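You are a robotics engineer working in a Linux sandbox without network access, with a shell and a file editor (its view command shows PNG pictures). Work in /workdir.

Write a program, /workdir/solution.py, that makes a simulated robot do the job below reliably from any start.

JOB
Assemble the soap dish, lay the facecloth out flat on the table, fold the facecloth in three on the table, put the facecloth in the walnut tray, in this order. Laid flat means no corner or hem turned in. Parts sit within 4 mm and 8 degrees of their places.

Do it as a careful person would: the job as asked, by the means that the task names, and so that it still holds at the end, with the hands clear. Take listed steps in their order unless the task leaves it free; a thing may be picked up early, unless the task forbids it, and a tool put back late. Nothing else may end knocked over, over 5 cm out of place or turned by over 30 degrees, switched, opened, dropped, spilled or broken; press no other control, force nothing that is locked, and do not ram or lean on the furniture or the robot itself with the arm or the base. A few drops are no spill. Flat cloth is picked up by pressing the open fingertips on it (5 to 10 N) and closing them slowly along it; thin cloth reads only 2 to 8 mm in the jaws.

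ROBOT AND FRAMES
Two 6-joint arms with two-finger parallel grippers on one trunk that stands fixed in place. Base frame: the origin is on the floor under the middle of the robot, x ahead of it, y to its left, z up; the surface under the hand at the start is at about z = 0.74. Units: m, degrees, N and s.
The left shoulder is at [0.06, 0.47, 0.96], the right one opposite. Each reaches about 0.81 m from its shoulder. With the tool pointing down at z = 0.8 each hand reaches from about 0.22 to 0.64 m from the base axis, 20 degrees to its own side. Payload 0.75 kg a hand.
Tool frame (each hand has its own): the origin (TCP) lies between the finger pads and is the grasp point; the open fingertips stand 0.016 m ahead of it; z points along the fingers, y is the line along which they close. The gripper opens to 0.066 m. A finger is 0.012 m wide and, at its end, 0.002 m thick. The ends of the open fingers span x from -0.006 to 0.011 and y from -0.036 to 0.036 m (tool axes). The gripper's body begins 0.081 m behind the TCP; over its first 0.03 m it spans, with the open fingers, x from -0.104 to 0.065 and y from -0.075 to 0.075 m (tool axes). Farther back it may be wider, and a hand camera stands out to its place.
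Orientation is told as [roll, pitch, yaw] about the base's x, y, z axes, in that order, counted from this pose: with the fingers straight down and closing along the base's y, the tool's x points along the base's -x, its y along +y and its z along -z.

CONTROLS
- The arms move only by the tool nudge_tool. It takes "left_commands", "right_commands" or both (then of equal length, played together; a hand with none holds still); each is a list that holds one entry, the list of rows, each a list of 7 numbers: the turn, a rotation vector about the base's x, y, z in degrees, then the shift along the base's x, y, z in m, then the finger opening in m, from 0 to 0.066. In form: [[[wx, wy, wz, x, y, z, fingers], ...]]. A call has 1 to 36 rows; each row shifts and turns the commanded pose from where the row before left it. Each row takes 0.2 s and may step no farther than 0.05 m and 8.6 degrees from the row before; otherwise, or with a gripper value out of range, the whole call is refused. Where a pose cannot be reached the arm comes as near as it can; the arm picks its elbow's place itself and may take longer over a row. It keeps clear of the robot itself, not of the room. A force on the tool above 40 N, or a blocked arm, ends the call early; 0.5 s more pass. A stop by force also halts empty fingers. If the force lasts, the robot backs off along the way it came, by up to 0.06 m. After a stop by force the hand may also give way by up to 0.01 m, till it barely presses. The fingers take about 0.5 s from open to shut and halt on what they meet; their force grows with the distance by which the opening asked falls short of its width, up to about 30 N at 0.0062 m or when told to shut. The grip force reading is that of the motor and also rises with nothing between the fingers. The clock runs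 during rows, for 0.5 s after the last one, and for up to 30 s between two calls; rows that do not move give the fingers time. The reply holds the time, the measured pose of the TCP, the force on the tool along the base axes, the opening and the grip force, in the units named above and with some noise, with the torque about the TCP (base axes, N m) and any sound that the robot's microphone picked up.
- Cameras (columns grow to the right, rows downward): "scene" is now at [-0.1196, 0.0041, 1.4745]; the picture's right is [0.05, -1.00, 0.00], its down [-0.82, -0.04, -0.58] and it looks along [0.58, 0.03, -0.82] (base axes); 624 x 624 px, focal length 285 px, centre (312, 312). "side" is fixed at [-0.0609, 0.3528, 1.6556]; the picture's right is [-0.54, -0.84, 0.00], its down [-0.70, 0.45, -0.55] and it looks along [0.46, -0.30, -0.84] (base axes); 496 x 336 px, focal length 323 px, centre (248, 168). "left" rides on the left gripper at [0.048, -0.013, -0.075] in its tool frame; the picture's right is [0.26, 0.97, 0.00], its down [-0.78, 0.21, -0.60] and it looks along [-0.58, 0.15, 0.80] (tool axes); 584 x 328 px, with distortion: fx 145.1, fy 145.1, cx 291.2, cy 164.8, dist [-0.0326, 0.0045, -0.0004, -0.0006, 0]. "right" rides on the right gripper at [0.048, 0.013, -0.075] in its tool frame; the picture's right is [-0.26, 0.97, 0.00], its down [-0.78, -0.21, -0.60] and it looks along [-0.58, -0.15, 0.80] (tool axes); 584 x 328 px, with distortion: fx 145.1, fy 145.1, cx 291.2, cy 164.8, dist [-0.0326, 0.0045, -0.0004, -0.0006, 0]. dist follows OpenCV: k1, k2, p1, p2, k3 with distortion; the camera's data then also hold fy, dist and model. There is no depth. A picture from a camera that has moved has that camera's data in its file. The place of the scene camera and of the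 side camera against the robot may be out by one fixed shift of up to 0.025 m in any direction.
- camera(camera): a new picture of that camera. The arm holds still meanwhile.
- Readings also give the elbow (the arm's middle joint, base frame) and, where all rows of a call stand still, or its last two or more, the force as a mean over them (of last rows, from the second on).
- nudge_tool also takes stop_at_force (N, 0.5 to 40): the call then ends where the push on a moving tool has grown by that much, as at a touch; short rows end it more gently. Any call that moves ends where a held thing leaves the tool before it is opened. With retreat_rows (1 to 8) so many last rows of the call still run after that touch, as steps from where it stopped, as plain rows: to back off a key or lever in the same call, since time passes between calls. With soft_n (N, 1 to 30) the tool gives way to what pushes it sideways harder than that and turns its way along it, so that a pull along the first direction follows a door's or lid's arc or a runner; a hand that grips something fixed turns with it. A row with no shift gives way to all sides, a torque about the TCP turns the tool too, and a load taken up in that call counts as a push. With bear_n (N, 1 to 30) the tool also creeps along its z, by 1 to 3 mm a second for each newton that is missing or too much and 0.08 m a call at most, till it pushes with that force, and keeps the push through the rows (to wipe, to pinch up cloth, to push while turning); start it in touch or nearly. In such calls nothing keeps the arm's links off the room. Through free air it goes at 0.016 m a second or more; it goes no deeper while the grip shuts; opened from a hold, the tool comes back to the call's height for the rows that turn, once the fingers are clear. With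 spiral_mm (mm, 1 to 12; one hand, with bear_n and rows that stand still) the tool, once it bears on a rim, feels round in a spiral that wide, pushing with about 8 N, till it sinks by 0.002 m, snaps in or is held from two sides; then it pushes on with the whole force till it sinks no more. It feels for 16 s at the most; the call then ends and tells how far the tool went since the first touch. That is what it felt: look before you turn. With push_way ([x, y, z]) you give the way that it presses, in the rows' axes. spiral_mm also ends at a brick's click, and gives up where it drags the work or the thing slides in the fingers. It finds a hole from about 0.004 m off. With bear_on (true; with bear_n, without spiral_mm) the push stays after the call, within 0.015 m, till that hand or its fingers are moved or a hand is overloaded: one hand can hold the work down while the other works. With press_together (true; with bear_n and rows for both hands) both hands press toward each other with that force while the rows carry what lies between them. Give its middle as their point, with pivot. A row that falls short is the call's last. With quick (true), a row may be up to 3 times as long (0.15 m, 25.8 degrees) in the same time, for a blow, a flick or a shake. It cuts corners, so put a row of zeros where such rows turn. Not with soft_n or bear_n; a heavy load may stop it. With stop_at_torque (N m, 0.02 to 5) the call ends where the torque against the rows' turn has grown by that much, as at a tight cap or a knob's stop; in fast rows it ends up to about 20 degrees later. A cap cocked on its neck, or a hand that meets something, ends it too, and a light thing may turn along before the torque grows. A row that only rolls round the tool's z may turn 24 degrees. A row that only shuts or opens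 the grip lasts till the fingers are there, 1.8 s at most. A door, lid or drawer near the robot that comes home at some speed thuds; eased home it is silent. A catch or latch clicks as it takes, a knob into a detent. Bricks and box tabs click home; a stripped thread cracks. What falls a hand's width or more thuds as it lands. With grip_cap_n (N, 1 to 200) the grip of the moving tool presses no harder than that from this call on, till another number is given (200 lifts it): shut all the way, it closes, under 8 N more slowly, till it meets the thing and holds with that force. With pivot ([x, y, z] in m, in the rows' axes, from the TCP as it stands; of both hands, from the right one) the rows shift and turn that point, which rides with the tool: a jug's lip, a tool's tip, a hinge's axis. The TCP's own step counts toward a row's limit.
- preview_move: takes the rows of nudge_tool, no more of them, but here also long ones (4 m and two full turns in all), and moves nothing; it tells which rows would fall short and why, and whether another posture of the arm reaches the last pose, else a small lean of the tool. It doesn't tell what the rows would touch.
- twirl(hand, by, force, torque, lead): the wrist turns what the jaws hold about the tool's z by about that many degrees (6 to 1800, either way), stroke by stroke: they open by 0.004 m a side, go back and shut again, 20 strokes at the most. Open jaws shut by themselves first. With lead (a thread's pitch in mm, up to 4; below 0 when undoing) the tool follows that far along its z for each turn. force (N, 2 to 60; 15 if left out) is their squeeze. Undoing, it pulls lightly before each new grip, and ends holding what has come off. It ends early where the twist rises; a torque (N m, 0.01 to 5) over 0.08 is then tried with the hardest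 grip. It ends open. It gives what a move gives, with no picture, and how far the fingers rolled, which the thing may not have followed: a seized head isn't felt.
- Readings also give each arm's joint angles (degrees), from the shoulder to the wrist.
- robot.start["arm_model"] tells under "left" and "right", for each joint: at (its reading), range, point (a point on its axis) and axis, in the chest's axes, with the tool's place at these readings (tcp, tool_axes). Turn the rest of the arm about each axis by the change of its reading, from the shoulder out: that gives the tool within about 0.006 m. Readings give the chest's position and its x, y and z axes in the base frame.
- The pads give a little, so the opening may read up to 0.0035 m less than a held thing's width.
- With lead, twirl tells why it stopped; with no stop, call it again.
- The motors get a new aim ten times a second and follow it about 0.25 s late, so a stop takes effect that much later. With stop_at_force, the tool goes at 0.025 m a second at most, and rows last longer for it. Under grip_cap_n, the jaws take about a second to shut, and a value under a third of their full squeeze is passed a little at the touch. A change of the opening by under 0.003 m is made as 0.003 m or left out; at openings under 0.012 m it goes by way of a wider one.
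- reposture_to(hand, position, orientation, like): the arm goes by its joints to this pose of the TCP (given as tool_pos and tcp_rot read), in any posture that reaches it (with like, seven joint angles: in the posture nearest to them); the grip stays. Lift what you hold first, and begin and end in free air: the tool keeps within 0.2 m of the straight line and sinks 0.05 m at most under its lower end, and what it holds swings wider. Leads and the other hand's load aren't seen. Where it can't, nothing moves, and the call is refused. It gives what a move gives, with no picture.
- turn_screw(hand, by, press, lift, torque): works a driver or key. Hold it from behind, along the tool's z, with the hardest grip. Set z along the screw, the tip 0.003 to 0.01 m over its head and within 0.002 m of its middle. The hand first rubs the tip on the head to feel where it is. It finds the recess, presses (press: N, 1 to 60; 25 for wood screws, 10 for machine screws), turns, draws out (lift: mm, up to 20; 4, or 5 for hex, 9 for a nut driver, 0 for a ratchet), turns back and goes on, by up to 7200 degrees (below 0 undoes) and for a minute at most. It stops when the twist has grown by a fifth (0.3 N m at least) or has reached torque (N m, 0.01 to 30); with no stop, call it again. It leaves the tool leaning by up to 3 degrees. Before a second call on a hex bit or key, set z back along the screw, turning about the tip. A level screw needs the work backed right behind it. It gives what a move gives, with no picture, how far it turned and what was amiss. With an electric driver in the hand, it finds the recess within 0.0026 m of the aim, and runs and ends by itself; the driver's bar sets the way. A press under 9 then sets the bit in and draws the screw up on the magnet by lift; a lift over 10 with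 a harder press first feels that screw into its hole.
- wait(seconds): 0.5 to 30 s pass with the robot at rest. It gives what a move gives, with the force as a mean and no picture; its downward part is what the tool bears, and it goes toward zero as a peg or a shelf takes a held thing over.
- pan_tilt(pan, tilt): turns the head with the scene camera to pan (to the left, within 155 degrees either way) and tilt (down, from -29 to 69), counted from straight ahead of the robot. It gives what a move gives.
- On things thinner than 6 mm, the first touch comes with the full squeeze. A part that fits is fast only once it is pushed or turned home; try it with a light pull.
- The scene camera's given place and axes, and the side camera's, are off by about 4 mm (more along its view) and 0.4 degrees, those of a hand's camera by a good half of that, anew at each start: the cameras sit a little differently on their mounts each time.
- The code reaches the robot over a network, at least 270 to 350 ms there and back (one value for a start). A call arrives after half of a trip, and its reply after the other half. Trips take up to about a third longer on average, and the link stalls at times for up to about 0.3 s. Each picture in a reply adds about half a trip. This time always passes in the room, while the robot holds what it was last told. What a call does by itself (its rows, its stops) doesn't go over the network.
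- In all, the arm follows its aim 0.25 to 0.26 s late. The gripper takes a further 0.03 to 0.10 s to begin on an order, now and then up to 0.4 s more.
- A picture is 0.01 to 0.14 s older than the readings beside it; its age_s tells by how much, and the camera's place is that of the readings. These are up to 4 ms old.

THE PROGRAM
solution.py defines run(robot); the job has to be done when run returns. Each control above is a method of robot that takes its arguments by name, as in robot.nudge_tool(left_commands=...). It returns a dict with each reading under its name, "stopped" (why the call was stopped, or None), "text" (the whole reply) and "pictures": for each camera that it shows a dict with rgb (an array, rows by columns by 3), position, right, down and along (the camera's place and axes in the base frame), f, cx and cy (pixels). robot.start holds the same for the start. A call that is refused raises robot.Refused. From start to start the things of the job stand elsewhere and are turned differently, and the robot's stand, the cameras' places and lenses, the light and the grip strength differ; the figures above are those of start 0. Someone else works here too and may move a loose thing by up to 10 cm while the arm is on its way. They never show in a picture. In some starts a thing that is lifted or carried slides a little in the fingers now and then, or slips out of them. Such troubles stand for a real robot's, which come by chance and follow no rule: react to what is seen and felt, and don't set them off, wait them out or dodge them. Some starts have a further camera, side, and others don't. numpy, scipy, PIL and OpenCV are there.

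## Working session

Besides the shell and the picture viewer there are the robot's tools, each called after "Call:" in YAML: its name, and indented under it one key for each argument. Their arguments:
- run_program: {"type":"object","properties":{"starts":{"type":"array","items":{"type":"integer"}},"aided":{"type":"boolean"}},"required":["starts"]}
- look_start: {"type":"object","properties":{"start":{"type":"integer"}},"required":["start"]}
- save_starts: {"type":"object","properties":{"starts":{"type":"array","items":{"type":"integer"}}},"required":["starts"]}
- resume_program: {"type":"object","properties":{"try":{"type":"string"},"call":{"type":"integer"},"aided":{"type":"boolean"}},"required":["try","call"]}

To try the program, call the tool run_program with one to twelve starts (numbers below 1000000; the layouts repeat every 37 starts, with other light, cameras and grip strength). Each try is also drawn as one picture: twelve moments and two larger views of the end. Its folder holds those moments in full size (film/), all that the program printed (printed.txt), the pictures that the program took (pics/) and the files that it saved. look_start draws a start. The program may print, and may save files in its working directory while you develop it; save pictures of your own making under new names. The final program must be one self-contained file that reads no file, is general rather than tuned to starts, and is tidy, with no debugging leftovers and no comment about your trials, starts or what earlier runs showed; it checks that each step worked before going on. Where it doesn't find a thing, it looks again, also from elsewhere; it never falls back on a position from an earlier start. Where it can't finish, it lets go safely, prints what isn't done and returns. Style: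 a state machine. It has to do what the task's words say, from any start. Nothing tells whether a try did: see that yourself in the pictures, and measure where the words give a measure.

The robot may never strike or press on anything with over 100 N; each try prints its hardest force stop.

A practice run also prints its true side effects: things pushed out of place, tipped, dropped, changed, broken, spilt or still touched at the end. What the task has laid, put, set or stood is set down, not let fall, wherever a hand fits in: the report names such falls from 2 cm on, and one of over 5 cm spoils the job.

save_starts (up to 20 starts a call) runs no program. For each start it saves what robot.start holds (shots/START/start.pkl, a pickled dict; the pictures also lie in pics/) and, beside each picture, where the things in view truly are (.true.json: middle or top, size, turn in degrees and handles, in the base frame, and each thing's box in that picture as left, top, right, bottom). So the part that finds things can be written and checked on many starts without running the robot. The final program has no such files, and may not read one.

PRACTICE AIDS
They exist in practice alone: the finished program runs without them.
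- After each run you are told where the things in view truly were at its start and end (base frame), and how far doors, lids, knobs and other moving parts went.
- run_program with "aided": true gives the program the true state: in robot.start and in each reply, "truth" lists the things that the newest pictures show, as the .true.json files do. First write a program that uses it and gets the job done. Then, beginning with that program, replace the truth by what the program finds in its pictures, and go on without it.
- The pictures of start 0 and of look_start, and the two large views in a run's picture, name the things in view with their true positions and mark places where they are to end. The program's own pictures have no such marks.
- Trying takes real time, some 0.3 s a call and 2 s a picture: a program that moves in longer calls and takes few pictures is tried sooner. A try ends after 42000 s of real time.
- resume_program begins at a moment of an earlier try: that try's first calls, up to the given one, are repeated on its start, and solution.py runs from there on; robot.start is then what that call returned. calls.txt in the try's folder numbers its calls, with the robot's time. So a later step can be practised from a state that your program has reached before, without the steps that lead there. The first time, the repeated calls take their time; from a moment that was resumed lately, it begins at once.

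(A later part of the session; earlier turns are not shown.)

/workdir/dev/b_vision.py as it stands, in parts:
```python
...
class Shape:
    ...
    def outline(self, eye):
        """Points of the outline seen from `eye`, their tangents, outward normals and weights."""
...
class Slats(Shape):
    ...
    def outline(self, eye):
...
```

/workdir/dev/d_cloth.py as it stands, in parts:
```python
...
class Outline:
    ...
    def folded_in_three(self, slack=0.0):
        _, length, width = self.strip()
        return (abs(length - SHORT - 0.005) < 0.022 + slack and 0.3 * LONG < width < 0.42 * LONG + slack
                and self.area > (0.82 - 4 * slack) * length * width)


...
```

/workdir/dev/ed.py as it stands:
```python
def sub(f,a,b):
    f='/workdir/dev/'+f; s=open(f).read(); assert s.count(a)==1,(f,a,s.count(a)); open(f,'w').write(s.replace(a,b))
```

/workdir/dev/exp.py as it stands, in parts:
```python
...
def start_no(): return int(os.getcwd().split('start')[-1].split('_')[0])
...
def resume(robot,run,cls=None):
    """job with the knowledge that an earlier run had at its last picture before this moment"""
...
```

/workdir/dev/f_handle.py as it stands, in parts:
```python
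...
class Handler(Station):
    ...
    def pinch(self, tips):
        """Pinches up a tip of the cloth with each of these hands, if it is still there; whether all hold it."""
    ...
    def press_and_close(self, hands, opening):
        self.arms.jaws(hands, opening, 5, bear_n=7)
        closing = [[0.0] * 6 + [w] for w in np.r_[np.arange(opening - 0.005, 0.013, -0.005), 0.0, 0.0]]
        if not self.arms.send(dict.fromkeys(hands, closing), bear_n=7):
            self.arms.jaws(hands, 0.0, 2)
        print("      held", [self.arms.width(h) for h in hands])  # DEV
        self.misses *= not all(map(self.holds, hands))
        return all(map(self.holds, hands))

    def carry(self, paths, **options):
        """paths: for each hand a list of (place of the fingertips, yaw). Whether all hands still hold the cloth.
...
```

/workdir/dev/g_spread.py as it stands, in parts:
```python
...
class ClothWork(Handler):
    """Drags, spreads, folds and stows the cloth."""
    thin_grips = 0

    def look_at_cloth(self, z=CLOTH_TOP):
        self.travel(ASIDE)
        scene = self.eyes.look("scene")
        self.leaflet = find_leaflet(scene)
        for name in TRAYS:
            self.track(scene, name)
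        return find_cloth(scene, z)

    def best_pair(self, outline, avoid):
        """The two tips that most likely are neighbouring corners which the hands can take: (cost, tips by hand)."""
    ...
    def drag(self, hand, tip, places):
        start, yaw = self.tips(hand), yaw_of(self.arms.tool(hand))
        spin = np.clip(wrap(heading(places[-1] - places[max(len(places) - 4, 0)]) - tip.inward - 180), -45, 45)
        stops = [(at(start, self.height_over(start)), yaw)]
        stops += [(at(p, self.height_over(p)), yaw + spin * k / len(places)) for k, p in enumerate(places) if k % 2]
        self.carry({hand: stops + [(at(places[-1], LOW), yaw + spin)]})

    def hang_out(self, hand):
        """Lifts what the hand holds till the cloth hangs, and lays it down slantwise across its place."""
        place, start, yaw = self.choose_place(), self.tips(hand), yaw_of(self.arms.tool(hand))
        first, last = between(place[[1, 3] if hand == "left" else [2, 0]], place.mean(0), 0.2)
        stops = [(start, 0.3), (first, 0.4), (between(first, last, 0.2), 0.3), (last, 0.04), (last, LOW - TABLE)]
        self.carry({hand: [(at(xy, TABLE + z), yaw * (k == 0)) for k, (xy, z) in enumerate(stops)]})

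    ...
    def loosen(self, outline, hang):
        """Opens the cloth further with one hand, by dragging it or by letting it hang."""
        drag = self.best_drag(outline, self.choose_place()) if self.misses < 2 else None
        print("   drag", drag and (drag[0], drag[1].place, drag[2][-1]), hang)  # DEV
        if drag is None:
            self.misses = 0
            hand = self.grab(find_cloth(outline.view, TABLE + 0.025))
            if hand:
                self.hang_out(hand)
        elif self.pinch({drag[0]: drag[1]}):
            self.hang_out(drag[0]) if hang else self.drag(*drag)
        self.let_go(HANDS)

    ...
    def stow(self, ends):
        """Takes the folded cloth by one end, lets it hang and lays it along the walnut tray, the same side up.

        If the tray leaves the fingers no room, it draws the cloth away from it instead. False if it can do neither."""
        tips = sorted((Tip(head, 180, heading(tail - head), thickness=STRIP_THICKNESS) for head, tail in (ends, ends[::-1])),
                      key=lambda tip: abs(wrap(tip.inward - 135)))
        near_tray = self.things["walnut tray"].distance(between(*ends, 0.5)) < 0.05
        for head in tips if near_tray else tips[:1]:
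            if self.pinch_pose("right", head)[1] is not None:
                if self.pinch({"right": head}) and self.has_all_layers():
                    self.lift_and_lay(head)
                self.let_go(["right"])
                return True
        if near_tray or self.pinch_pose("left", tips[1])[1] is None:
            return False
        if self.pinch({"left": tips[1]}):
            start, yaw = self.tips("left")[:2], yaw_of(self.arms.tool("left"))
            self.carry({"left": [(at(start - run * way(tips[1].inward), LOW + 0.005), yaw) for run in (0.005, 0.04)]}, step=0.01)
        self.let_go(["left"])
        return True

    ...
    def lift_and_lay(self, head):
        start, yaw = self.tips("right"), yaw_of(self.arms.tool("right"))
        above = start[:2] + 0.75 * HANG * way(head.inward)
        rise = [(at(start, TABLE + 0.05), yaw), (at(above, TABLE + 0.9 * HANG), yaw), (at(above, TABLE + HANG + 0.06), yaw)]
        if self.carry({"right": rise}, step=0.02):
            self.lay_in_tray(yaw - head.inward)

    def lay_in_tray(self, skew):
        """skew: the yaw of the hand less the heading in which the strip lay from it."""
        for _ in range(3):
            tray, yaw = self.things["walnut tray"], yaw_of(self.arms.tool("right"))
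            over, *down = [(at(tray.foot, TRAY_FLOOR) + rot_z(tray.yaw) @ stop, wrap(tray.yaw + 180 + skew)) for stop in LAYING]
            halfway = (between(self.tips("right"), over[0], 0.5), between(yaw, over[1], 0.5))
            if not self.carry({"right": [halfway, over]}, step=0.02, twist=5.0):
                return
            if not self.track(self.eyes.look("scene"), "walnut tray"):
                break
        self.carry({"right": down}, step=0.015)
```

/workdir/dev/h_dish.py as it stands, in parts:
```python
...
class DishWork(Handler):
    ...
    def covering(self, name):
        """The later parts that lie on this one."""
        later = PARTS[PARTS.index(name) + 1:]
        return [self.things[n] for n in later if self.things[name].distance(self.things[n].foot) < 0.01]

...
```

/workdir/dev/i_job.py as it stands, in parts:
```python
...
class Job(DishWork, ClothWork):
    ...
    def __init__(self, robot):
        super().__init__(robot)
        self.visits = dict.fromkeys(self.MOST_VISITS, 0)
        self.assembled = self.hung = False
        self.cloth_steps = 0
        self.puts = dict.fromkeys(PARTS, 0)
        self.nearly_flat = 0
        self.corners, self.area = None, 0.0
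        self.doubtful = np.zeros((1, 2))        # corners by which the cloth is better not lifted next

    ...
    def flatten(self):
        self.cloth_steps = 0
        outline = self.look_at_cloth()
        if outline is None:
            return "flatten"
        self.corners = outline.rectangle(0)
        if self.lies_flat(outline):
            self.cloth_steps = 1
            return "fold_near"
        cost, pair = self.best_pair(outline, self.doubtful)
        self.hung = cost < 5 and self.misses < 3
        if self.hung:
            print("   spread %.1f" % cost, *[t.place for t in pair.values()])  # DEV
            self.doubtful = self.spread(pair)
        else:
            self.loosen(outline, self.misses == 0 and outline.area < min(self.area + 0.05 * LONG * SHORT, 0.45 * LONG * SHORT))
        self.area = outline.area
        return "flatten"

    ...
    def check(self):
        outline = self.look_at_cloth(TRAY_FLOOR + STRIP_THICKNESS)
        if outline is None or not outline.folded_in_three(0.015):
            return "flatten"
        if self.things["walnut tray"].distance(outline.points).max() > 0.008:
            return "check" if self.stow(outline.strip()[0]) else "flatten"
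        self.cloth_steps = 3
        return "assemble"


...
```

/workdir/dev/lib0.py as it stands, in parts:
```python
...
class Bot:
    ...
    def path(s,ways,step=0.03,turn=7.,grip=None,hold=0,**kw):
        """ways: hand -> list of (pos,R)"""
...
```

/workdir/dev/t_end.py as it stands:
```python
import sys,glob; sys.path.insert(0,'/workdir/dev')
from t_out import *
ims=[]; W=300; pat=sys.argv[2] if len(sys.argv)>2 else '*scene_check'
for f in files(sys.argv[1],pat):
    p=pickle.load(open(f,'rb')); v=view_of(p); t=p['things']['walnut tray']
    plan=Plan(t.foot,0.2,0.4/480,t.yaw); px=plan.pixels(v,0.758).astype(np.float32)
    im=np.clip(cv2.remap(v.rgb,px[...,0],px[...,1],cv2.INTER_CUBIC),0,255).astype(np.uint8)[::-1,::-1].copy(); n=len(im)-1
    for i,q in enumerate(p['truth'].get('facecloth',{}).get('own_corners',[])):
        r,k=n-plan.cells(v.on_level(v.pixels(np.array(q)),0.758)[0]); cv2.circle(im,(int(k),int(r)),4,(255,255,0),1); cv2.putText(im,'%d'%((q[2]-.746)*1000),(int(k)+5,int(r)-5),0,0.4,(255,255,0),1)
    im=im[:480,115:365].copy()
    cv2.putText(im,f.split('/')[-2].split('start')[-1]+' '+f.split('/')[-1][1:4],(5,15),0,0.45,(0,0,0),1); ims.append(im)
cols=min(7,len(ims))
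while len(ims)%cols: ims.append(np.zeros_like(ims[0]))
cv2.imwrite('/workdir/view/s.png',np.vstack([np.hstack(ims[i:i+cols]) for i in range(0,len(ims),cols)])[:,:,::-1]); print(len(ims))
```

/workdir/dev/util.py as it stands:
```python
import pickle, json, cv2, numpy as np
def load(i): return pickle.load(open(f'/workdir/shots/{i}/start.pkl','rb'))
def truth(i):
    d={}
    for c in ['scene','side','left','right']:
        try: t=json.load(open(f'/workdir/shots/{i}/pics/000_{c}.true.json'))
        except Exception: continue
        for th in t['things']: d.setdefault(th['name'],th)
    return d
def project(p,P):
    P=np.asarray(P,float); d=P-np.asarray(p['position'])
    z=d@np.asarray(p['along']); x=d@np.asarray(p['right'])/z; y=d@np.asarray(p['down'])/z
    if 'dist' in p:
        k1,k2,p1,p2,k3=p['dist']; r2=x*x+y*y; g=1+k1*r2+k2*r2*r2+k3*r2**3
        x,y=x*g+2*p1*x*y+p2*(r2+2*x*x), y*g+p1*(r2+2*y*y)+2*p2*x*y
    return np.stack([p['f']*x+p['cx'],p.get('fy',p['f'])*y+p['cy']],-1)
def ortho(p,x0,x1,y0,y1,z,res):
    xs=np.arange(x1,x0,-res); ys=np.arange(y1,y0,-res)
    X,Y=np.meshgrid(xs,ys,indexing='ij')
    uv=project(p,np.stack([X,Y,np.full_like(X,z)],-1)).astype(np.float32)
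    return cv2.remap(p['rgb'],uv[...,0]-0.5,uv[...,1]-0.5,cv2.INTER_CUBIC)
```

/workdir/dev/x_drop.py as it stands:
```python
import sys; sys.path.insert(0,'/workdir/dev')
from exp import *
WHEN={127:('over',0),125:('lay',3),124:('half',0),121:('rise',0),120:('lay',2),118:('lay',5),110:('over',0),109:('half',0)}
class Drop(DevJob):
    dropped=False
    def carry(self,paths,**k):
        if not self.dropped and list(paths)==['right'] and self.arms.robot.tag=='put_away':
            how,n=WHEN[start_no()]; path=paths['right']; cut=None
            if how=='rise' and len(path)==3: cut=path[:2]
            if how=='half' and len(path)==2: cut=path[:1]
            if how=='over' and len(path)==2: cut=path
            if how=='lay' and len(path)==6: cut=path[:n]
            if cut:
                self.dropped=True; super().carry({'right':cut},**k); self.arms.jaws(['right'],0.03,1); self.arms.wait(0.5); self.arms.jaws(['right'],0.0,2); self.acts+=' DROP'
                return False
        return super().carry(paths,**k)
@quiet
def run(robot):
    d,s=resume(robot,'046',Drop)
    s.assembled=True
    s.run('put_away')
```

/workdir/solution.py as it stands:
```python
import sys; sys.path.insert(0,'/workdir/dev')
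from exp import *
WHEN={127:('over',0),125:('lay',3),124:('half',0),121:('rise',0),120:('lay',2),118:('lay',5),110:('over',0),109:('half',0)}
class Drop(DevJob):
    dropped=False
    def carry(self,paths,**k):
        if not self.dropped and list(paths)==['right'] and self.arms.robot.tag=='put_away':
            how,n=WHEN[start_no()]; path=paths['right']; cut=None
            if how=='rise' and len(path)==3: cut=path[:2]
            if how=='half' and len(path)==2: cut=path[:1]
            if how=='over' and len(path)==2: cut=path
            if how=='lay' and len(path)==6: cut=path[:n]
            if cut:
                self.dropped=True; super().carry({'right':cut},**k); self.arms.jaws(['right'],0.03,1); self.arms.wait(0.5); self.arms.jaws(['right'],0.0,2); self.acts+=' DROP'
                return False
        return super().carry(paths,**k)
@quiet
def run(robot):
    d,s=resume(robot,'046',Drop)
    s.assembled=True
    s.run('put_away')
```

```bash
cd /workdir/dev && python3 - <<'E'
from ed import sub
sub('f_handle.py','''        self.misses *= not all(map(self.holds, hands))
        return all(map(self.holds, hands))

    def carry''','''        if not all(map(self.holds, hands)):
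            return False
        self.misses = 0
        return True

    def carry''')
sub('g_spread.py','''        elif self.pinch({drag[0]: drag[1]}):
            self.hang_out(drag[0]) if hang else self.drag(*drag)
''','''        else:
            hand, tip, places = drag
            held = self.pinch({hand: tip})
            if held and hang:
                self.hang_out(hand)
            elif held:
                self.drag(hand, tip, places)
''')
sub('i_job.py','''            self.loosen(outline, self.misses == 0 and outline.area < min(self.area + 0.05 * LONG * SHORT, 0.45 * LONG * SHORT))
        self.area = outline.area
''','''            self.loosen(outline, hang=not self.misses and share < min(self.share_open + 0.05, 0.45))
        self.share_open = share
''')
sub('i_job.py','''        cost, pair = self.best_pair(outline, self.doubtful)
''','''        share = outline.area / (LONG * SHORT)
        cost, pair = self.best_pair(outline, self.doubtful)
''')
sub('i_job.py','''        self.corners, self.area = None, 0.0
''','''        self.corners = None
        self.share_open = 0.0
''')
sub('x_drop.py',"    s.assembled=True\n","    s.assembled=True; s.share_open=1.0\n")
E
cp x_drop.py ../solution.py; python3 -c "import exp"
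```

```text
(no output)
```

Call:
resume_program:
  try: "046_start127"
  call: 141
  aided: true

```text
start 127: the program ran to its end; ended at 701 s after 123 calls; force stops 0; side effects: none; picture: runs/052_start127/film.png
truly, at the start (base frame, m): china soap dish middle [0.303, 0.21, 0.755], turned -2.0 degrees; bamboo soap rack middle [0.305, 0.31, 0.756], turned -2.0 degrees; pink rose soap middle [0.308, 0.398, 0.758], turned -2.0 degrees; facecloth middle [0.531, 0.329, 0.757], its own corners [[0.639, 0.297, 0.743], [0.552, 0.369, 0.743], [0.558, 0.416, 0.757], [0.437, 0.221, 0.743]], 34% lying open; table top [0.588, -0.129, 0.74], turned 90.0 degrees; walnut tray top [0.415, -0.364, 0.746], turned 97.0 degrees; grey soap tray middle [0.305, 0.298, 0.746], turned -92.0 degrees; walnut tray middle [0.415, -0.364, 0.753], turned -83.0 degrees
truly, at the end (base frame, m): china soap dish middle [0.303, 0.207, 0.755], turned -1.0 degrees; bamboo soap rack middle [0.303, 0.207, 0.762], turned -1.0 degrees; pink rose soap middle [0.303, 0.207, 0.785], turned -1.0 degrees; facecloth middle [0.415, -0.361, 0.757], its own corners [[0.285, -0.435, 0.762], [0.552, -0.402, 0.761], [0.546, -0.31, 0.768], [0.27, -0.341, 0.758]], 35% lying open; table top [0.588, -0.129, 0.74], turned 90.0 degrees; walnut tray top [0.415, -0.364, 0.746], turned 97.0 degrees
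put_away p0 c15 open 0.36 a0.38 box 0.285 0.126 fill 0.94 DROP
check p2 c17 open 0.18 a0.19 box 0.166 0.151 fill 0.70 in 0.041
flatten p3 c29 open 0.18 a0.20 box 0.169 0.154 fill 0.70 hang right
flatten p5 c40 open 0.26 a0.25 box 0.236 0.125 fill 0.77 drag right
flatten p7 c51 open 0.36 a0.35 box 0.278 0.140 fill 0.80 drag left
flatten p9 c64 open 0.37 a0.37 box 0.291 0.141 fill 0.80 spread
flatten p12 c77 open 0.62 a0.61 box 0.316 0.220 fill 0.79 spread
flatten p15 c79 open 1.0 a1.02 [328 278 330 276] d0.5
fold_near p16 c90 
fold_far p18 c103 open 0.69 a0.68 [222 277 216 283] d0.3
put_away p21 c117 open 0.35 a0.36 box 0.285 0.120 fill 0.94
check p24 c119 open 0.35 a0.39 box 0.298 0.126 fill 0.93 in -0.019
assemble p25 c123
```

Call:
resume_program:
  try: "046_start125"
  call: 152
  aided: true

```text
start 125: the program ran to its end; ended at 391 s after 23 calls; force stops 0; side effects: none; picture: runs/053_start125/film.png
truly, at the start (base frame, m): china soap dish middle [0.291, 0.114, 0.755], turned -5.0 degrees; bamboo soap rack middle [0.3, 0.214, 0.756], turned -5.0 degrees; pink rose soap middle [0.326, 0.307, 0.758], turned 7.0 degrees; facecloth middle [0.533, 0.204, 0.757], its own corners [[0.655, 0.192, 0.743], [0.536, 0.243, 0.743], [0.547, 0.284, 0.759], [0.506, 0.071, 0.743]], 34% lying open; table top [0.588, -0.229, 0.74], turned 90.0 degrees; walnut tray top [0.42, -0.433, 0.746], turned 96.0 degrees; grey soap tray middle [0.299, 0.202, 0.746], turned -95.0 degrees
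truly, at the end (base frame, m): china soap dish middle [0.291, 0.111, 0.755], turned -5.0 degrees; bamboo soap rack middle [0.291, 0.11, 0.762], turned -5.0 degrees; pink rose soap middle [0.29, 0.109, 0.785], turned -5.0 degrees; facecloth middle [0.402, -0.434, 0.758], its own corners [[0.51, -0.414, 0.778], [0.265, -0.419, 0.756], [0.281, -0.52, 0.759], [0.464, -0.489, 0.755]], 35% lying open; table top [0.588, -0.229, 0.74], turned 90.0 degrees; walnut tray top [0.42, -0.433, 0.746], turned 96.0 degrees; walnut tray middle [0.42, -0.433, 0.753], turned -84.0 degrees
put_away p0 c17 open 0.34 a0.36 box 0.288 0.119 fill 0.93 DROP
check p3 c19 open 0.35 a0.38 box 0.291 0.136 fill 0.85 in -0.012
assemble p4 c23
```

Call:
resume_program:
  try: "046_start120"
  call: 175
  aided: true

```text
start 120: the program ran to its end; ended at 715 s after 105 calls; force stops 0; side effects: none; picture: runs/054_start120/film.png
truly, at the start (base frame, m): china soap dish middle [0.308, 0.2, 0.755], turned 5.0 degrees; bamboo soap rack middle [0.299, 0.299, 0.756], turned 5.0 degrees; pink rose soap middle [0.292, 0.387, 0.758], turned 5.0 degrees; facecloth middle [0.532, 0.285, 0.758], its own corners [[0.641, 0.263, 0.743], [0.541, 0.331, 0.743], [0.549, 0.347, 0.762], [0.436, 0.159, 0.744]], 35% lying open; table top [0.588, -0.128, 0.74], turned 90.0 degrees; walnut tray top [0.382, -0.323, 0.746], turned 95.0 degrees; grey soap tray middle [0.3, 0.287, 0.746], turned -85.0 degrees; walnut tray middle [0.382, -0.323, 0.753], turned -85.0 degrees
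truly, at the end (base frame, m): china soap dish middle [0.308, 0.196, 0.755], turned 5.0 degrees; bamboo soap rack middle [0.308, 0.195, 0.762], turned 5.0 degrees; pink rose soap middle [0.308, 0.195, 0.785], turned 4.0 degrees; facecloth middle [0.379, -0.313, 0.757], its own corners [[0.512, -0.368, 0.751], [0.24, -0.37, 0.768], [0.236, -0.287, 0.768], [0.512, -0.28, 0.772]], 34% lying open; table top [0.588, -0.128, 0.74], turned 90.0 degrees; walnut tray top [0.382, -0.323, 0.746], turned 95.0 degrees
put_away p0 c17 open 0.34 a0.36 box 0.284 0.120 fill 0.93 DROP
check p3 c19 open 0.19 a0.22 box 0.161 0.147 fill 0.83 in 0.002
flatten p4 c31 open 0.19 a0.23 box 0.164 0.150 fill 0.83 hang right
flatten p6 c45 open 0.46 a0.46 box 0.369 0.177 fill 0.63 spread
flatten p9 c58 open 0.89 a0.89 [229 279 333 294] d1.4 spread
flatten p12 c60 open 1.0 a1.03 [328 278 331 273] d0.6
fold_near p13 c71 
fold_far p15 c84 open 0.68 a0.69 [213 280 215 285] d0.5
put_away p18 c99 open 0.34 a0.37 box 0.284 0.127 fill 0.93
check p21 c101 open 0.34 a0.36 box 0.302 0.120 fill 0.89 in -0.021
assemble p22 c105
```

Call:
resume_program:
  try: "046_start118"
  call: 148
  aided: true

```text
start 118: the program ran to its end; ended at 424 s after 23 calls; force stops 0; side effects: none; picture: runs/055_start118/film.png
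truly, at the start (base frame, m): china soap dish middle [0.324, 0.19, 0.755], turned 0.0 degrees; bamboo soap rack middle [0.324, 0.29, 0.756], turned 0.0 degrees; pink rose soap middle [0.329, 0.388, 0.758], turned 10.0 degrees; facecloth middle [0.581, 0.227, 0.757], its own corners [[0.691, 0.201, 0.745], [0.6, 0.27, 0.743], [0.564, 0.357, 0.776], [0.473, 0.11, 0.743]], 37% lying open; table top [0.588, -0.178, 0.74], turned 90.0 degrees; walnut tray top [0.409, -0.364, 0.746], turned 92.0 degrees; grey soap tray middle [0.324, 0.278, 0.746], turned -90.0 degrees; walnut tray middle [0.409, -0.364, 0.753], turned -88.0 degrees
truly, at the end (base frame, m): china soap dish middle [0.324, 0.187, 0.755], turned 1.0 degrees; bamboo soap rack middle [0.324, 0.188, 0.762], turned 1.0 degrees; pink rose soap middle [0.324, 0.186, 0.785], turned 0.0 degrees; facecloth middle [0.406, -0.369, 0.754], its own corners [[0.537, -0.313, 0.757], [0.265, -0.353, 0.754], [0.261, -0.434, 0.756], [0.536, -0.418, 0.749]], 38% lying open; table top [0.588, -0.178, 0.74], turned 90.0 degrees; walnut tray top [0.409, -0.364, 0.746], turned 92.0 degrees
put_away p0 c17 open 0.35 a0.34 box 0.285 0.115 fill 0.94 DROP
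check p3 c19 open 0.38 a0.39 box 0.307 0.123 fill 0.91 in -0.017
assemble p4 c23
```

Call:
resume_program:
  try: "046_start110"
  call: 165
  aided: true

```text
start 110: the program ran to its end; ended at 773 s after 115 calls; force stops 1, the hardest at 43 N; side effects: none; picture: runs/056_start110/film.png
truly, at the start (base frame, m): china soap dish middle [0.316, 0.133, 0.755], turned 2.0 degrees; bamboo soap rack middle [0.312, 0.233, 0.756], turned 2.0 degrees; pink rose soap middle [0.329, 0.307, 0.758], turned 173.0 degrees; facecloth middle [0.533, 0.188, 0.757], its own corners [[0.643, 0.182, 0.763], [0.55, 0.234, 0.743], [0.548, 0.276, 0.758], [0.451, 0.066, 0.743]], 35% lying open; table top [0.588, -0.229, 0.74], turned 90.0 degrees; walnut tray top [0.399, -0.416, 0.746], turned 99.0 degrees; grey soap tray middle [0.313, 0.221, 0.746], turned -88.0 degrees; walnut tray middle [0.399, -0.416, 0.753], turned -81.0 degrees
truly, at the end (base frame, m): china soap dish middle [0.316, 0.13, 0.755], turned 2.0 degrees; bamboo soap rack middle [0.315, 0.129, 0.762], turned 2.0 degrees; pink rose soap middle [0.315, 0.127, 0.785], turned -178.0 degrees; facecloth middle [0.399, -0.416, 0.757], its own corners [[0.266, -0.483, 0.76], [0.535, -0.446, 0.765], [0.529, -0.363, 0.767], [0.261, -0.409, 0.773]], 33% lying open; table top [0.588, -0.229, 0.74], turned 90.0 degrees; walnut tray top [0.399, -0.416, 0.746], turned 99.0 degrees; walnut tray middle [0.399, -0.416, 0.753], turned -81.0 degrees
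put_away p0 c15 open 0.34 a0.38 box 0.294 0.124 fill 0.92 DROP
check p2 c17 open 0.2 a0.21 box 0.203 0.122 fill 0.75 in 0.055
flatten p3 c29 open 0.2 a0.22 box 0.207 0.125 fill 0.76 hang right
flatten p5 c42 open 0.38 a0.38 box 0.219 0.215 fill 0.71 spread
flatten p8 c56 open 0.52 a0.51 [116 203 290 316] d2.4 spread
flatten p11 c69 open 0.85 a0.86 [280 327 221 295] d0.0 spread
flatten p14 c71 open 1.0 a1.02 [333 280 332 273] d0.5
fold_near p15 c82 
fold_far p17 c95 open 0.65 a0.65 [212 279 207 283] d0.9
put_away p20 c109 open 0.32 a0.34 box 0.288 0.111 fill 0.95
check p23 c111 open 0.33 a0.35 box 0.300 0.118 fill 0.89 in -0.020
assemble p24 c115
```

```bash
cd /workdir && grep -n -i "stop\|force" runs/056_start110/calls.txt | head; grep -n -i -B6 -A3 "stopped" runs/056_start110/log.txt | cut -c1-220 | head -40; sed -n '8,46p' runs/056_start110/log.txt | cut -c1-150;  python3 dev/t_end.py 052,053,054,055,056; cat dev/dbg.py
```

```text
put_away p0 c15 open 0.34 a0.38 box 0.294 0.124 fill 0.92 DROP
== check pic 2 call 15 t 446.8
   open 0.2 a0.21 box 0.203 0.122 fill 0.75 in 0.055 [[0.242, -0.428, 0.751], [0.211, -0.512, 0.769], [0.21, -0.513, 0.759], [0.265, -0.49, 0.749]]
check p2 c17 open 0.2 a0.21 box 0.203 0.122 fill 0.75 in 0.055
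== flatten pic 3 call 17 t 451.8
   open 0.2 a0.22 box 0.207 0.125 fill 0.76 [[0.242, -0.428, 0.751], [0.211, -0.512, 0.769], [0.21, -0.513, 0.759], [0.265, -0.49, 0.749]]
   drag ('right', array([ 0.247, -0.394]), array([ 0.287, -0.002])) True
      seen right [0.001 0.004]
      off [0.002 0.001 0.015] [0]
      held [0.0063]
      carried None [0.0043] [ 0.004 -0.002 -0.001]
flatten p3 c29 open 0.2 a0.22 box 0.207 0.125 fill 0.76 hang right
== flatten pic 5 call 29 t 489.6
   open 0.38 a0.38 box 0.219 0.215 fill 0.71 [[0.463, -0.114, 0.749], [0.491, -0.175, 0.748], [0.387, -0.032, 0.744], [0.387, -0.058, 0.744]]
   spread 2.3 [0.358 0.03 ] [ 0.503 -0.172]
      seen left [-0.005  0.001]
      seen right [-0.     0.001]
      off [-0.001 -0.     0.01 ] [0.001 0.001 0.008] [0, 0]
      held [0.0046, 0.0046]
      carried None [0.0043, 0.004] [ 0.008 -0.014 -0.   ] [0.012 0.009 0.003]
      carried None [0.0043, 0.0036] [-0.003  0.008  0.014] [-0.005 -0.006  0.017]
flatten p5 c42 open 0.38 a0.38 box 0.219 0.215 fill 0.71 spread
== flatten pic 8 call 42 t 536.0
   open 0.52 a0.51 [116 203 290 316] d2.4 [[0.488, -0.032, 0.755], [0.358, -0.274, 0.752], [0.533, -0.047, 0.744], [0.378, 0.011, 0.748]]
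   spread 2.5 [ 0.543 -0.043] [ 0.371 -0.277]
      seen left [-0.001 -0.003]
      seen right [-0.     0.004]
      off [-0.001 -0.003  0.012] [0.001 0.001 0.008] [44, 0]
      held [0.0026, 0.0056]
      carried None [0.0023, 0.0053] [ 0.014 -0.012  0.013] [ 0.006  0.006 -0.006]
      carried None [0.0023, 0.0053] [-0.006  0.007  0.012] [-0.003 -0.004  0.015]
flatten p8 c56 open 0.52 a0.51 [116 203 290 316] d2.4 spread
== flatten pic 11 call 56 t 585.6
   open 0.85 a0.86 [280 327 221 295] d0.0 [[0.535, -0.238, 0.749], [0.322, -0.259, 0.743], [0.255, 0.027, 0.743], [0.526, 0.087, 0.743]]
   flaw 20.32
   spread 1.1 [0.534 0.09 ] [0.261 0.032]
      seen left [-0.001  0.001]
      seen right [ 0.001 -0.   ]
      off [-0.    -0.     0.009] [0.    0.001 0.007] [12, 0]
14
import pickle, numpy as np
np.set_printoptions(precision=3,suppress=True,linewidth=200)
class Dbg:
    """wraps the robot: saves each picture with readings and truth"""
    def __init__(s,robot):
        s.robot=robot; s.n=0; s.calls=-1; s.truth={}; s.start=robot.start; s.Refused=robot.Refused; s.tag=''; s.take(robot.start); s.r=robot.start; s.extra=lambda:{}
    def take(s,r):
        s.calls+=1
        if 'left_tool_pos' in r: s.r=r
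        for t in r.get('truth',[])[::-1]: s.truth[t['name']]=t
        return r
    def __getattr__(s,k):
        f=getattr(s.robot,k); return lambda **kw: s.take(f(**kw))
    def camera(s,camera):
        r=s.take(s.robot.camera(camera=camera)); p=dict(r['pictures'][camera])
        p['reading']={k:v for k,v in s.r.items() if k not in('pictures','text','truth')}; p['truth']=dict(s.truth); p['cam']=camera; p['tag']=s.tag; p.update(s.extra())
        pickle.dump(p,open('p%03d_%s_%s.pkl'%(s.n,camera,s.tag),'wb')); s.n+=1
        return r
    def pic(s,cam,tag='',quiet=False):
        s.tag=tag; s.camera(cam); s.tag=''
        c=s.truth.get('facecloth')
        if c and not quiet: print('   pic',s.n-1,cam,tag,c['own_corners'],c['lies_open'],c['top_z'], {k:v for k,v in c.items() if k not in('own_corners','lies_open','top_z','name','corners','box','centre')})
    def corners(s): return np.array(s.truth['facecloth']['own_corners'])
    def show(s,tag,hs=('left','right')):
        r=s.r
        print('%-10s t=%.1f stop=%s'%(tag,r['t'],r['stopped']),*['| %s %s %s F%s w%s'%(h[0],r[h+'_tool_pos'],r[h+'_tcp_rot'],r[h+'_force'],r[h+'_grip_width']) for h in hs],*[l for l in r['text'].split('\n') if 'reach' in l or 'sound' in l])
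```

View /workdir/view/s.png

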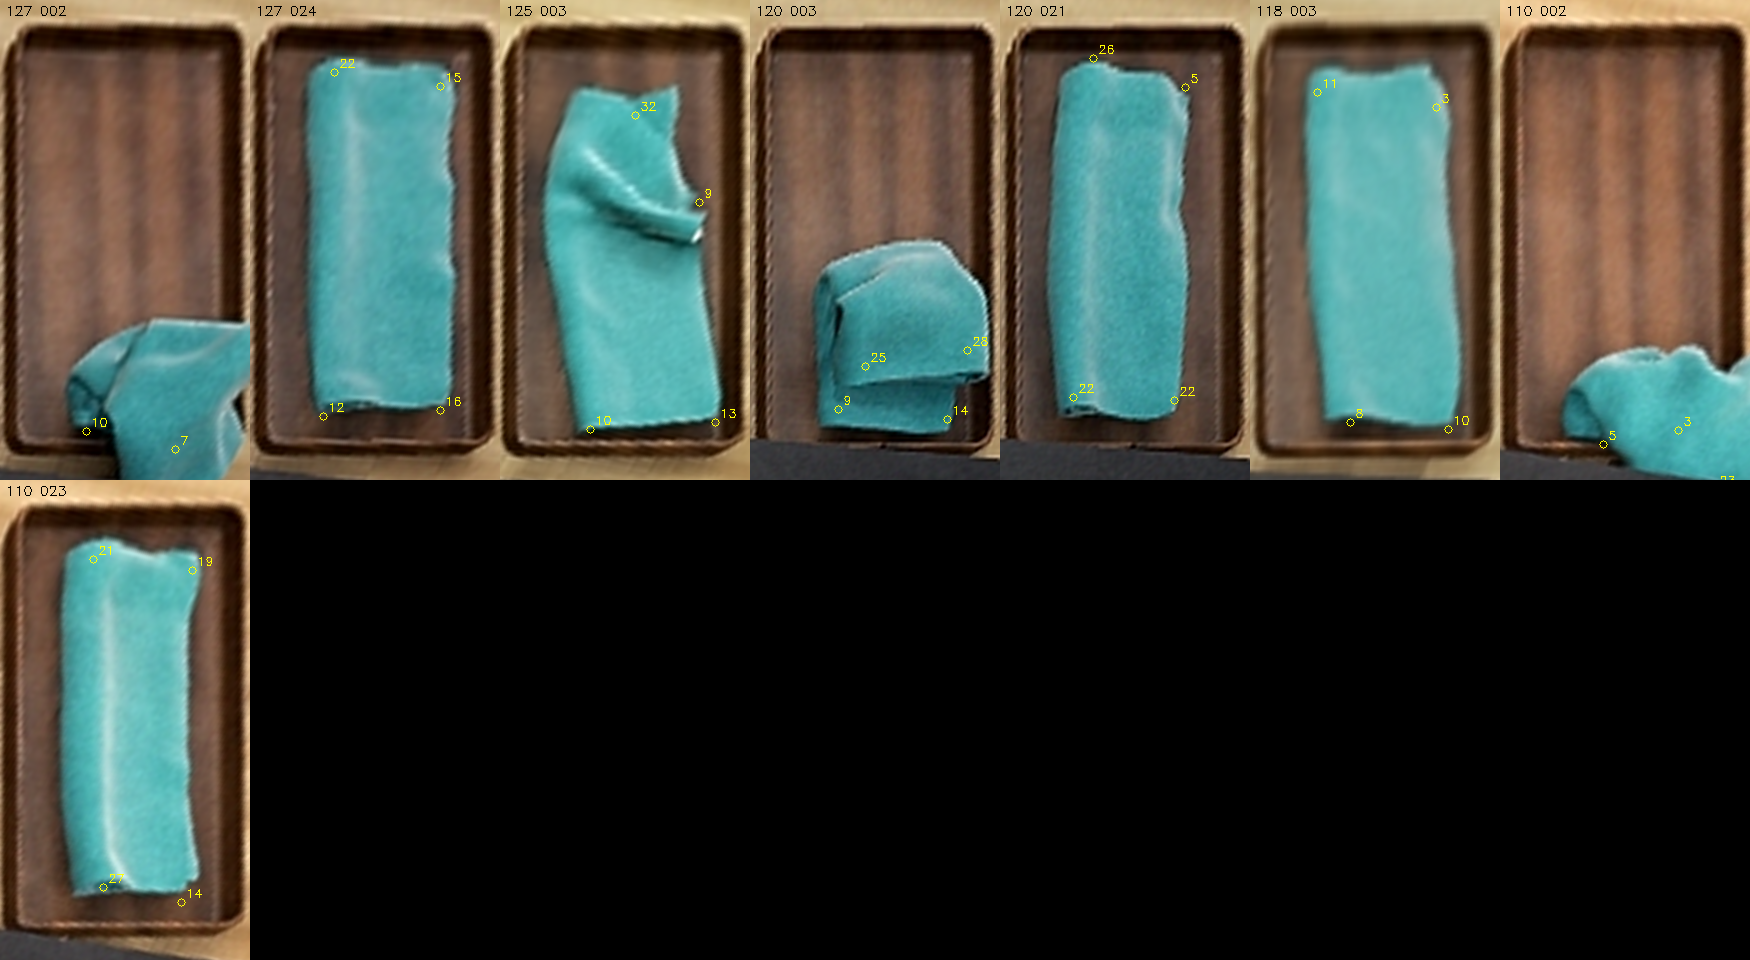

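```bash
cd /workdir/dev && python3 - <<'E'
from ed import sub
sub('g_spread.py','''                    self.lift_and_lay(head)
''','''                    self.slipped = not self.lift_and_lay(head)
''')
sub('g_spread.py','''    thin_grips = 0
''','''    thin_grips = 0
    slipped = False             # whether the folded cloth left the fingers before it was laid down
''')
sub('g_spread.py','''        if self.carry({"right": rise}, step=0.02):
            self.lay_in_tray(yaw - head.inward)
''','''        return self.carry({"right": rise}, step=0.02) and self.lay_in_tray(yaw - head.inward)
''')
sub('g_spread.py','''twist=5.0):
                return
''','''twist=5.0):
                return False
''')
sub('g_spread.py','''        self.carry({"right": down}, step=0.015)''','''        return self.carry({"right": down}, step=0.015)''')
sub('i_job.py','''        self.cloth_steps = 3
''','''        if self.slipped and self.visits["check"] < 4:
            return "flatten"
        self.cloth_steps = 3
''')
sub('d_cloth.py','(0.82 - 4 * slack)','(0.85 - 2 * slack)')
E
grep -h -o "^\(put_away\|check\).* fill [0-9.]*" ../runs/04[456]*/log.txt | awk '{print $1,$(NF-3),$(NF-2),$NF}' | sort -k1,1 -k4,4n | awk '{c[$1]++; if(c[$1]<6) print}'; grep -h -o "^fold_far.*" ../runs/04[456]*/log.txt | cut -d' ' -f4- | head -50
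```

```text
check 0.178 0.120 0.84
check 0.267 0.118 0.86
check 0.267 0.118 0.86
check 0.308 0.118 0.88
check 0.309 0.117 0.88
put_away 0.285 0.119 0.90
put_away 0.288 0.119 0.90
put_away 0.288 0.122 0.91
put_away 0.281 0.117 0.92
put_away 0.283 0.120 0.92
open 0.69 a0.69 [218 278 220 284] d0.2
open 0.68 a0.69 [221 277 214 285] d0.1
open 0.67 a0.66 [214 278 207 286] d0.4
open 0.68 a0.67 [216 276 208 286] d0.1
open 0.67 a0.68 [219 276 208 283] d0.1
open 0.68 a0.67 [210 278 211 286] d0.2
open 0.68 a0.68 [209 278 209 286] d0.3
open 0.68 a0.67 [214 279 202 283] d0.6
open 0.7 a0.67 [214 275 213 280] d0.8
open 0.66 a0.66 [221 274 202 285] d0.8
open 0.66 a0.66 [207 278 197 286] d0.8
open 0.7 a0.68 [219 276 215 282] d0.1
open 0.67 a0.66 [205 276 210 286] d0.2
open 0.68 a0.66 [217 274 203 279] d0.8
open 0.69 a0.68 [216 275 221 283] d0.3
open 0.66 a0.64 [205 277 203 287] d0.4
open 0.67 a0.66 [200 276 219 284] d0.3
open 0.68 a0.67 [207 275 216 282] d0.1
open 0.66 a0.67 [217 271 210 284] d0.1
open 0.67 a0.68 [209 281 213 289] d0.1
open 0.66 a0.66 [203 276 214 287] d0.5
open 0.68 a0.69 [207 278 224 285] d0.1
open 0.68 a0.67 [219 276 203 287] d0.6
open 0.67 a0.66 [216 267 208 286] d0.3
open 0.68 a0.67 [213 277 223 282] d0.8
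open 0.66 a0.66 [204 276 203 286] d0.4
open 0.67 a0.67 [209 278 212 286] d0.2
open 0.69 a0.68 [213 274 220 286] d0.4
open 0.68 a0.69 [214 279 224 284] d0.1
open 0.69 a0.67 [207 276 218 284] d0.1
open 0.67 a0.68 [219 278 207 285] d0.1
open 0.68 a0.68 [217 279 209 285] d0.2
open 0.69 a0.69 [214 276 217 284] d0.1
open 0.68 a0.68 [221 277 215 282] d0.1
open 0.67 a0.66 [205 277 201 286] d0.2
open 0.68 a0.67 [217 276 202 287] d0.7
```

```bash
cd /workdir && cat > dev/x_force.py <<'E'
import sys; sys.path.insert(0,'/workdir/dev')
from exp import *
import x_drop
class Grab(x_drop.Drop):
    forced=False
    def flatten(self):
        if not self.forced: self.misses=3; self.forced=True
        return super().flatten()
    def fold_near(self): return 'finished'
class Off(DevJob):
    n=0
    def in_place(self,name):
        if name=='rack' and self.n<2 and self.covering('rack'): self.n+=1; return False
        return super().in_place(name)
    def flatten(self): return 'finished'
@quiet
def run(robot):
    n=start_no()
    if n==109:
        d,s=resume(robot,'046',Grab); s.assembled=True; s.run('flatten')
    elif n==127:
        d,s=resume(robot,'046',Grab); s.assembled=True; s.share_open=1.0; s.run('put_away')
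    else:
        d,s=resume(robot,'046',Off); s.run('assemble')
E
cp dev/x_force.py solution.py
```

```text
(no output)
```

Call:
resume_program:
  try: "046_start109"
  call: 79
  aided: true

```text
start 109: the program ran to its end; ended at 433 s after 88 calls; force stops 0; side effects: none; picture: runs/057_start109/film.png
truly, at the start (base frame, m): china soap dish middle [0.289, 0.205, 0.755], turned -2.0 degrees; bamboo soap rack middle [0.3, 0.311, 0.756], turned 7.0 degrees; pink rose soap middle [0.306, 0.4, 0.758], turned -8.0 degrees; facecloth middle [0.505, 0.297, 0.758], its own corners [[0.616, 0.278, 0.744], [0.516, 0.345, 0.743], [0.511, 0.346, 0.759], [0.409, 0.171, 0.743]], 35% lying open; table top [0.588, -0.129, 0.74], turned 90.0 degrees; walnut tray top [0.415, -0.338, 0.746], turned 83.0 degrees; grey soap tray middle [0.293, 0.293, 0.746], turned -92.0 degrees; walnut tray middle [0.415, -0.338, 0.753], turned -97.0 degrees
truly, at the end (base frame, m): china soap dish middle [0.289, 0.202, 0.755], turned -2.0 degrees; bamboo soap rack middle [0.289, 0.201, 0.762], turned -2.0 degrees; pink rose soap middle [0.29, 0.2, 0.785], turned -2.0 degrees; facecloth middle [0.416, -0.039, 0.743], its own corners [[0.254, 0.1, 0.743], [0.25, -0.172, 0.749], [0.575, -0.183, 0.743], [0.58, 0.095, 0.749]], 100% lying open; table top [0.588, -0.129, 0.74], turned 90.0 degrees; walnut tray top [0.415, -0.338, 0.746], turned 83.0 degrees
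flatten p0 c10 open 0.35 a0.38 box 0.258 0.182 fill 0.73 grab hang left
flatten p1 c23 open 0.4 a0.40 box 0.269 0.176 fill 0.75 spread
flatten p4 c37 open 0.85 a0.86 box 0.318 0.291 fill 0.84 spread LOST LOST
flatten p7 c49 open 0.42 a0.41 box 0.336 0.164 fill 0.66 hang left
flatten p9 c60 open 0.42 a0.43 box 0.372 0.151 fill 0.69 spread NOPINCH
flatten p12 c73 open 0.42 a0.42 box 0.357 0.152 fill 0.70 spread
flatten p15 c86 open 0.72 a0.71 [169 278 270 310] d5.0 spread
flatten p18 c88 open 1.0 a1.02 [332 278 327 275] d0.1
fold_near p19 c88
```

Call:
resume_program:
  try: "046_start127"
  call: 141
  aided: true

```text
start 127: the program ran to its end; ended at 790 s after 148 calls; force stops 0; side effects: none; picture: runs/058_start127/film.png
truly, at the start (base frame, m): china soap dish middle [0.303, 0.21, 0.755], turned -2.0 degrees; bamboo soap rack middle [0.305, 0.31, 0.756], turned -2.0 degrees; pink rose soap middle [0.308, 0.398, 0.758], turned -2.0 degrees; facecloth middle [0.531, 0.329, 0.757], its own corners [[0.639, 0.297, 0.743], [0.552, 0.369, 0.743], [0.558, 0.416, 0.757], [0.437, 0.221, 0.743]], 34% lying open; table top [0.588, -0.129, 0.74], turned 90.0 degrees; walnut tray top [0.415, -0.364, 0.746], turned 97.0 degrees; grey soap tray middle [0.305, 0.298, 0.746], turned -92.0 degrees; walnut tray middle [0.415, -0.364, 0.753], turned -83.0 degrees
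truly, at the end (base frame, m): china soap dish middle [0.303, 0.207, 0.755], turned -1.0 degrees; bamboo soap rack middle [0.303, 0.207, 0.762], turned -1.0 degrees; pink rose soap middle [0.303, 0.207, 0.785], turned -1.0 degrees; facecloth middle [0.414, -0.055, 0.743], its own corners [[0.571, 0.09, 0.743], [0.576, -0.185, 0.751], [0.257, -0.2, 0.744], [0.245, 0.072, 0.751]], 100% lying open; table top [0.588, -0.129, 0.74], turned 90.0 degrees; walnut tray top [0.415, -0.364, 0.746], turned 97.0 degrees
put_away p0 c15 open 0.36 a0.38 box 0.285 0.126 fill 0.94 DROP
check p2 c17 open 0.23 a0.21 box 0.187 0.133 fill 0.76 in 0.067
flatten p3 c27 open 0.23 a0.22 box 0.191 0.135 fill 0.76 grab hang right
flatten p4 c39 open 0.22 a0.22 box 0.170 0.158 fill 0.73 hang right
flatten p6 c52 open 0.43 a0.43 box 0.330 0.184 fill 0.64 spread
flatten p9 c63 open 0.5 a0.50 box 0.400 0.180 fill 0.62 drag right
flatten p11 c74 open 0.46 a0.47 box 0.370 0.187 fill 0.61 drag left LOST
flatten p13 c85 open 0.48 a0.48 box 0.383 0.179 fill 0.63 drag left
flatten p15 c91 open 0.57 a0.56 box 0.397 0.186 fill 0.68 NOPINCH
flatten p17 c97 open 0.57 a0.56 box 0.397 0.186 fill 0.68 NOPINCH
flatten p19 c107 open 0.57 a0.56 box 0.397 0.186 fill 0.68 grab hang right
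flatten p20 c120 open 0.45 a0.44 box 0.304 0.190 fill 0.68 spread
flatten p23 c133 open 0.57 a0.57 [271 327  32 383] d2.1 spread
flatten p26 c146 open 1.0 a1.01 [274 327 276 322] d0.3 spread
flatten p29 c148 open 1.0 a1.01 [326 279 327 276] d0.3
fold_near p30 c148
```

Call:
resume_program:
  try: "046_start118"
  call: 79
  aided: true

```text
start 118: the program ran to its end; ended at 226 s after 56 calls; force stops 0; side effects: none; picture: runs/059_start118/film.png
truly, at the start (base frame, m): china soap dish middle [0.324, 0.19, 0.755], turned 0.0 degrees; bamboo soap rack middle [0.324, 0.29, 0.756], turned 0.0 degrees; pink rose soap middle [0.329, 0.388, 0.758], turned 10.0 degrees; facecloth middle [0.581, 0.227, 0.757], its own corners [[0.691, 0.201, 0.745], [0.6, 0.27, 0.743], [0.564, 0.357, 0.776], [0.473, 0.11, 0.743]], 37% lying open; table top [0.588, -0.178, 0.74], turned 90.0 degrees; walnut tray top [0.409, -0.364, 0.746], turned 92.0 degrees; grey soap tray middle [0.324, 0.278, 0.746], turned -90.0 degrees; walnut tray middle [0.409, -0.364, 0.753], turned -88.0 degrees
truly, at the end (base frame, m): china soap dish middle [0.325, 0.187, 0.755], turned 1.0 degrees; bamboo soap rack middle [0.324, 0.188, 0.762], turned 1.0 degrees; pink rose soap middle [0.323, 0.186, 0.785], turned 1.0 degrees; facecloth middle [0.581, 0.227, 0.757], its own corners [[0.691, 0.201, 0.745], [0.6, 0.27, 0.743], [0.564, 0.357, 0.776], [0.473, 0.11, 0.743]], 37% lying open; table top [0.588, -0.178, 0.74], turned 90.0 degrees; walnut tray top [0.409, -0.364, 0.746], turned 92.0 degrees
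assemble p0 c23  soap off
assemble p6 c52  put soap
assemble p14 c56 
flatten p15 c56
```

```bash
cd /workdir && for f in $(grep -l "cut short" runs/0[45]*/log.txt); do echo "## $f"; grep -B6 -A2 "cut short" $f | cut -c1-150 | grep -v "^==\|seen"; done 2>/dev/null | head -90
```

```text
## runs/045_start97/log.txt
   open 0.73 a0.73 [306 167 322 231] d0.9 [[0.584, 0.169, 0.743], [0.584, 0.336, 0.743], [0.279, 0.317, 0.75], [0.277, 0.091, 0.743]]
   spread 4.8 [0.591 0.169] [0.279 0.091]
      off [ 0.    -0.     0.007] [ 0.001 -0.     0.007] [16, 20]
      held [0.0081, 0.0064]
      cut short: stopped in row 4 (left hand): the held thing left the tool; the commanded pose is now the measured one []
      carried None [0.0, 0.0035] [ 0.008 -0.    -0.005] [ 0.002  0.006 -0.002]
      carried None [0.0, 0.0035] [-0.003 -0.     0.015] [-0.003 -0.005  0.009]
## runs/046_start101/log.txt
   open 0.75 a0.71 [306 170 315 251] d0.4 [[0.581, 0.096, 0.743], [0.595, 0.267, 0.743], [0.287, 0.3, 0.749], [0.263, 0.051, 0.75]]
   spread 4.8 [0.577 0.101] [0.264 0.056]
      off [ 0.002 -0.001  0.009] [ 0.001 -0.001  0.009] [32, 4]
      held [0.0051, 0.0036]
      cut short: stopped in row 4 (left hand): the held thing left the tool; the commanded pose is now the measured one []
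      carried None [0.0, 0.0033] [ 0.007 -0.004  0.   ] [ 0.003  0.004 -0.002]
      carried None [0.0, 0.003] [-0.005  0.003  0.006] [-0.003 -0.004  0.013]
## runs/046_start126/log.txt
      no room right
      off [ 0.001 -0.001  0.011] [0.003 0.003 0.015] [28, 16]
      held [0.0063, 0.0051]
      carried None [0.0057, 0.0027] [ 0.015 -0.009  0.009] [0.007 0.016 0.004]
      cut short: stopped in row 14 (left hand): the held thing left the tool; the commanded pose is now the measured one []
      carried None [0.0, 0.0027] [0.    0.004 0.001] [ 0.001 -0.002  0.008]
flatten p36 c132 open 0.97 a0.99 [272 331 254 317] d1.4 spread LOST
## runs/057_start109/log.txt
   open 0.85 a0.86 box 0.318 0.291 fill 0.84 [[0.26, 0.101, 0.752], [0.532, 0.088, 0.749], [0.494, -0.194, 0.751], [0.287, -0.2, 0.791]]
   spread 1.6 [0.536 0.087] [ 0.498 -0.197]
      off [ 0.002 -0.001  0.013] [-0.    -0.001  0.008] [12, 0]
      held [0.0035, 0.0032]
      cut short: stopped in row 5 (right hand): the held thing left the tool; the commanded pose is now the measured one []
      carried None [0.0032, 0.0] [ 0.005 -0.004 -0.008] [ 0.005  0.004 -0.004]
      carried None [0.0032, 0.0] [-0.004  0.005  0.013] [-0.001 -0.007  0.01 ]
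```

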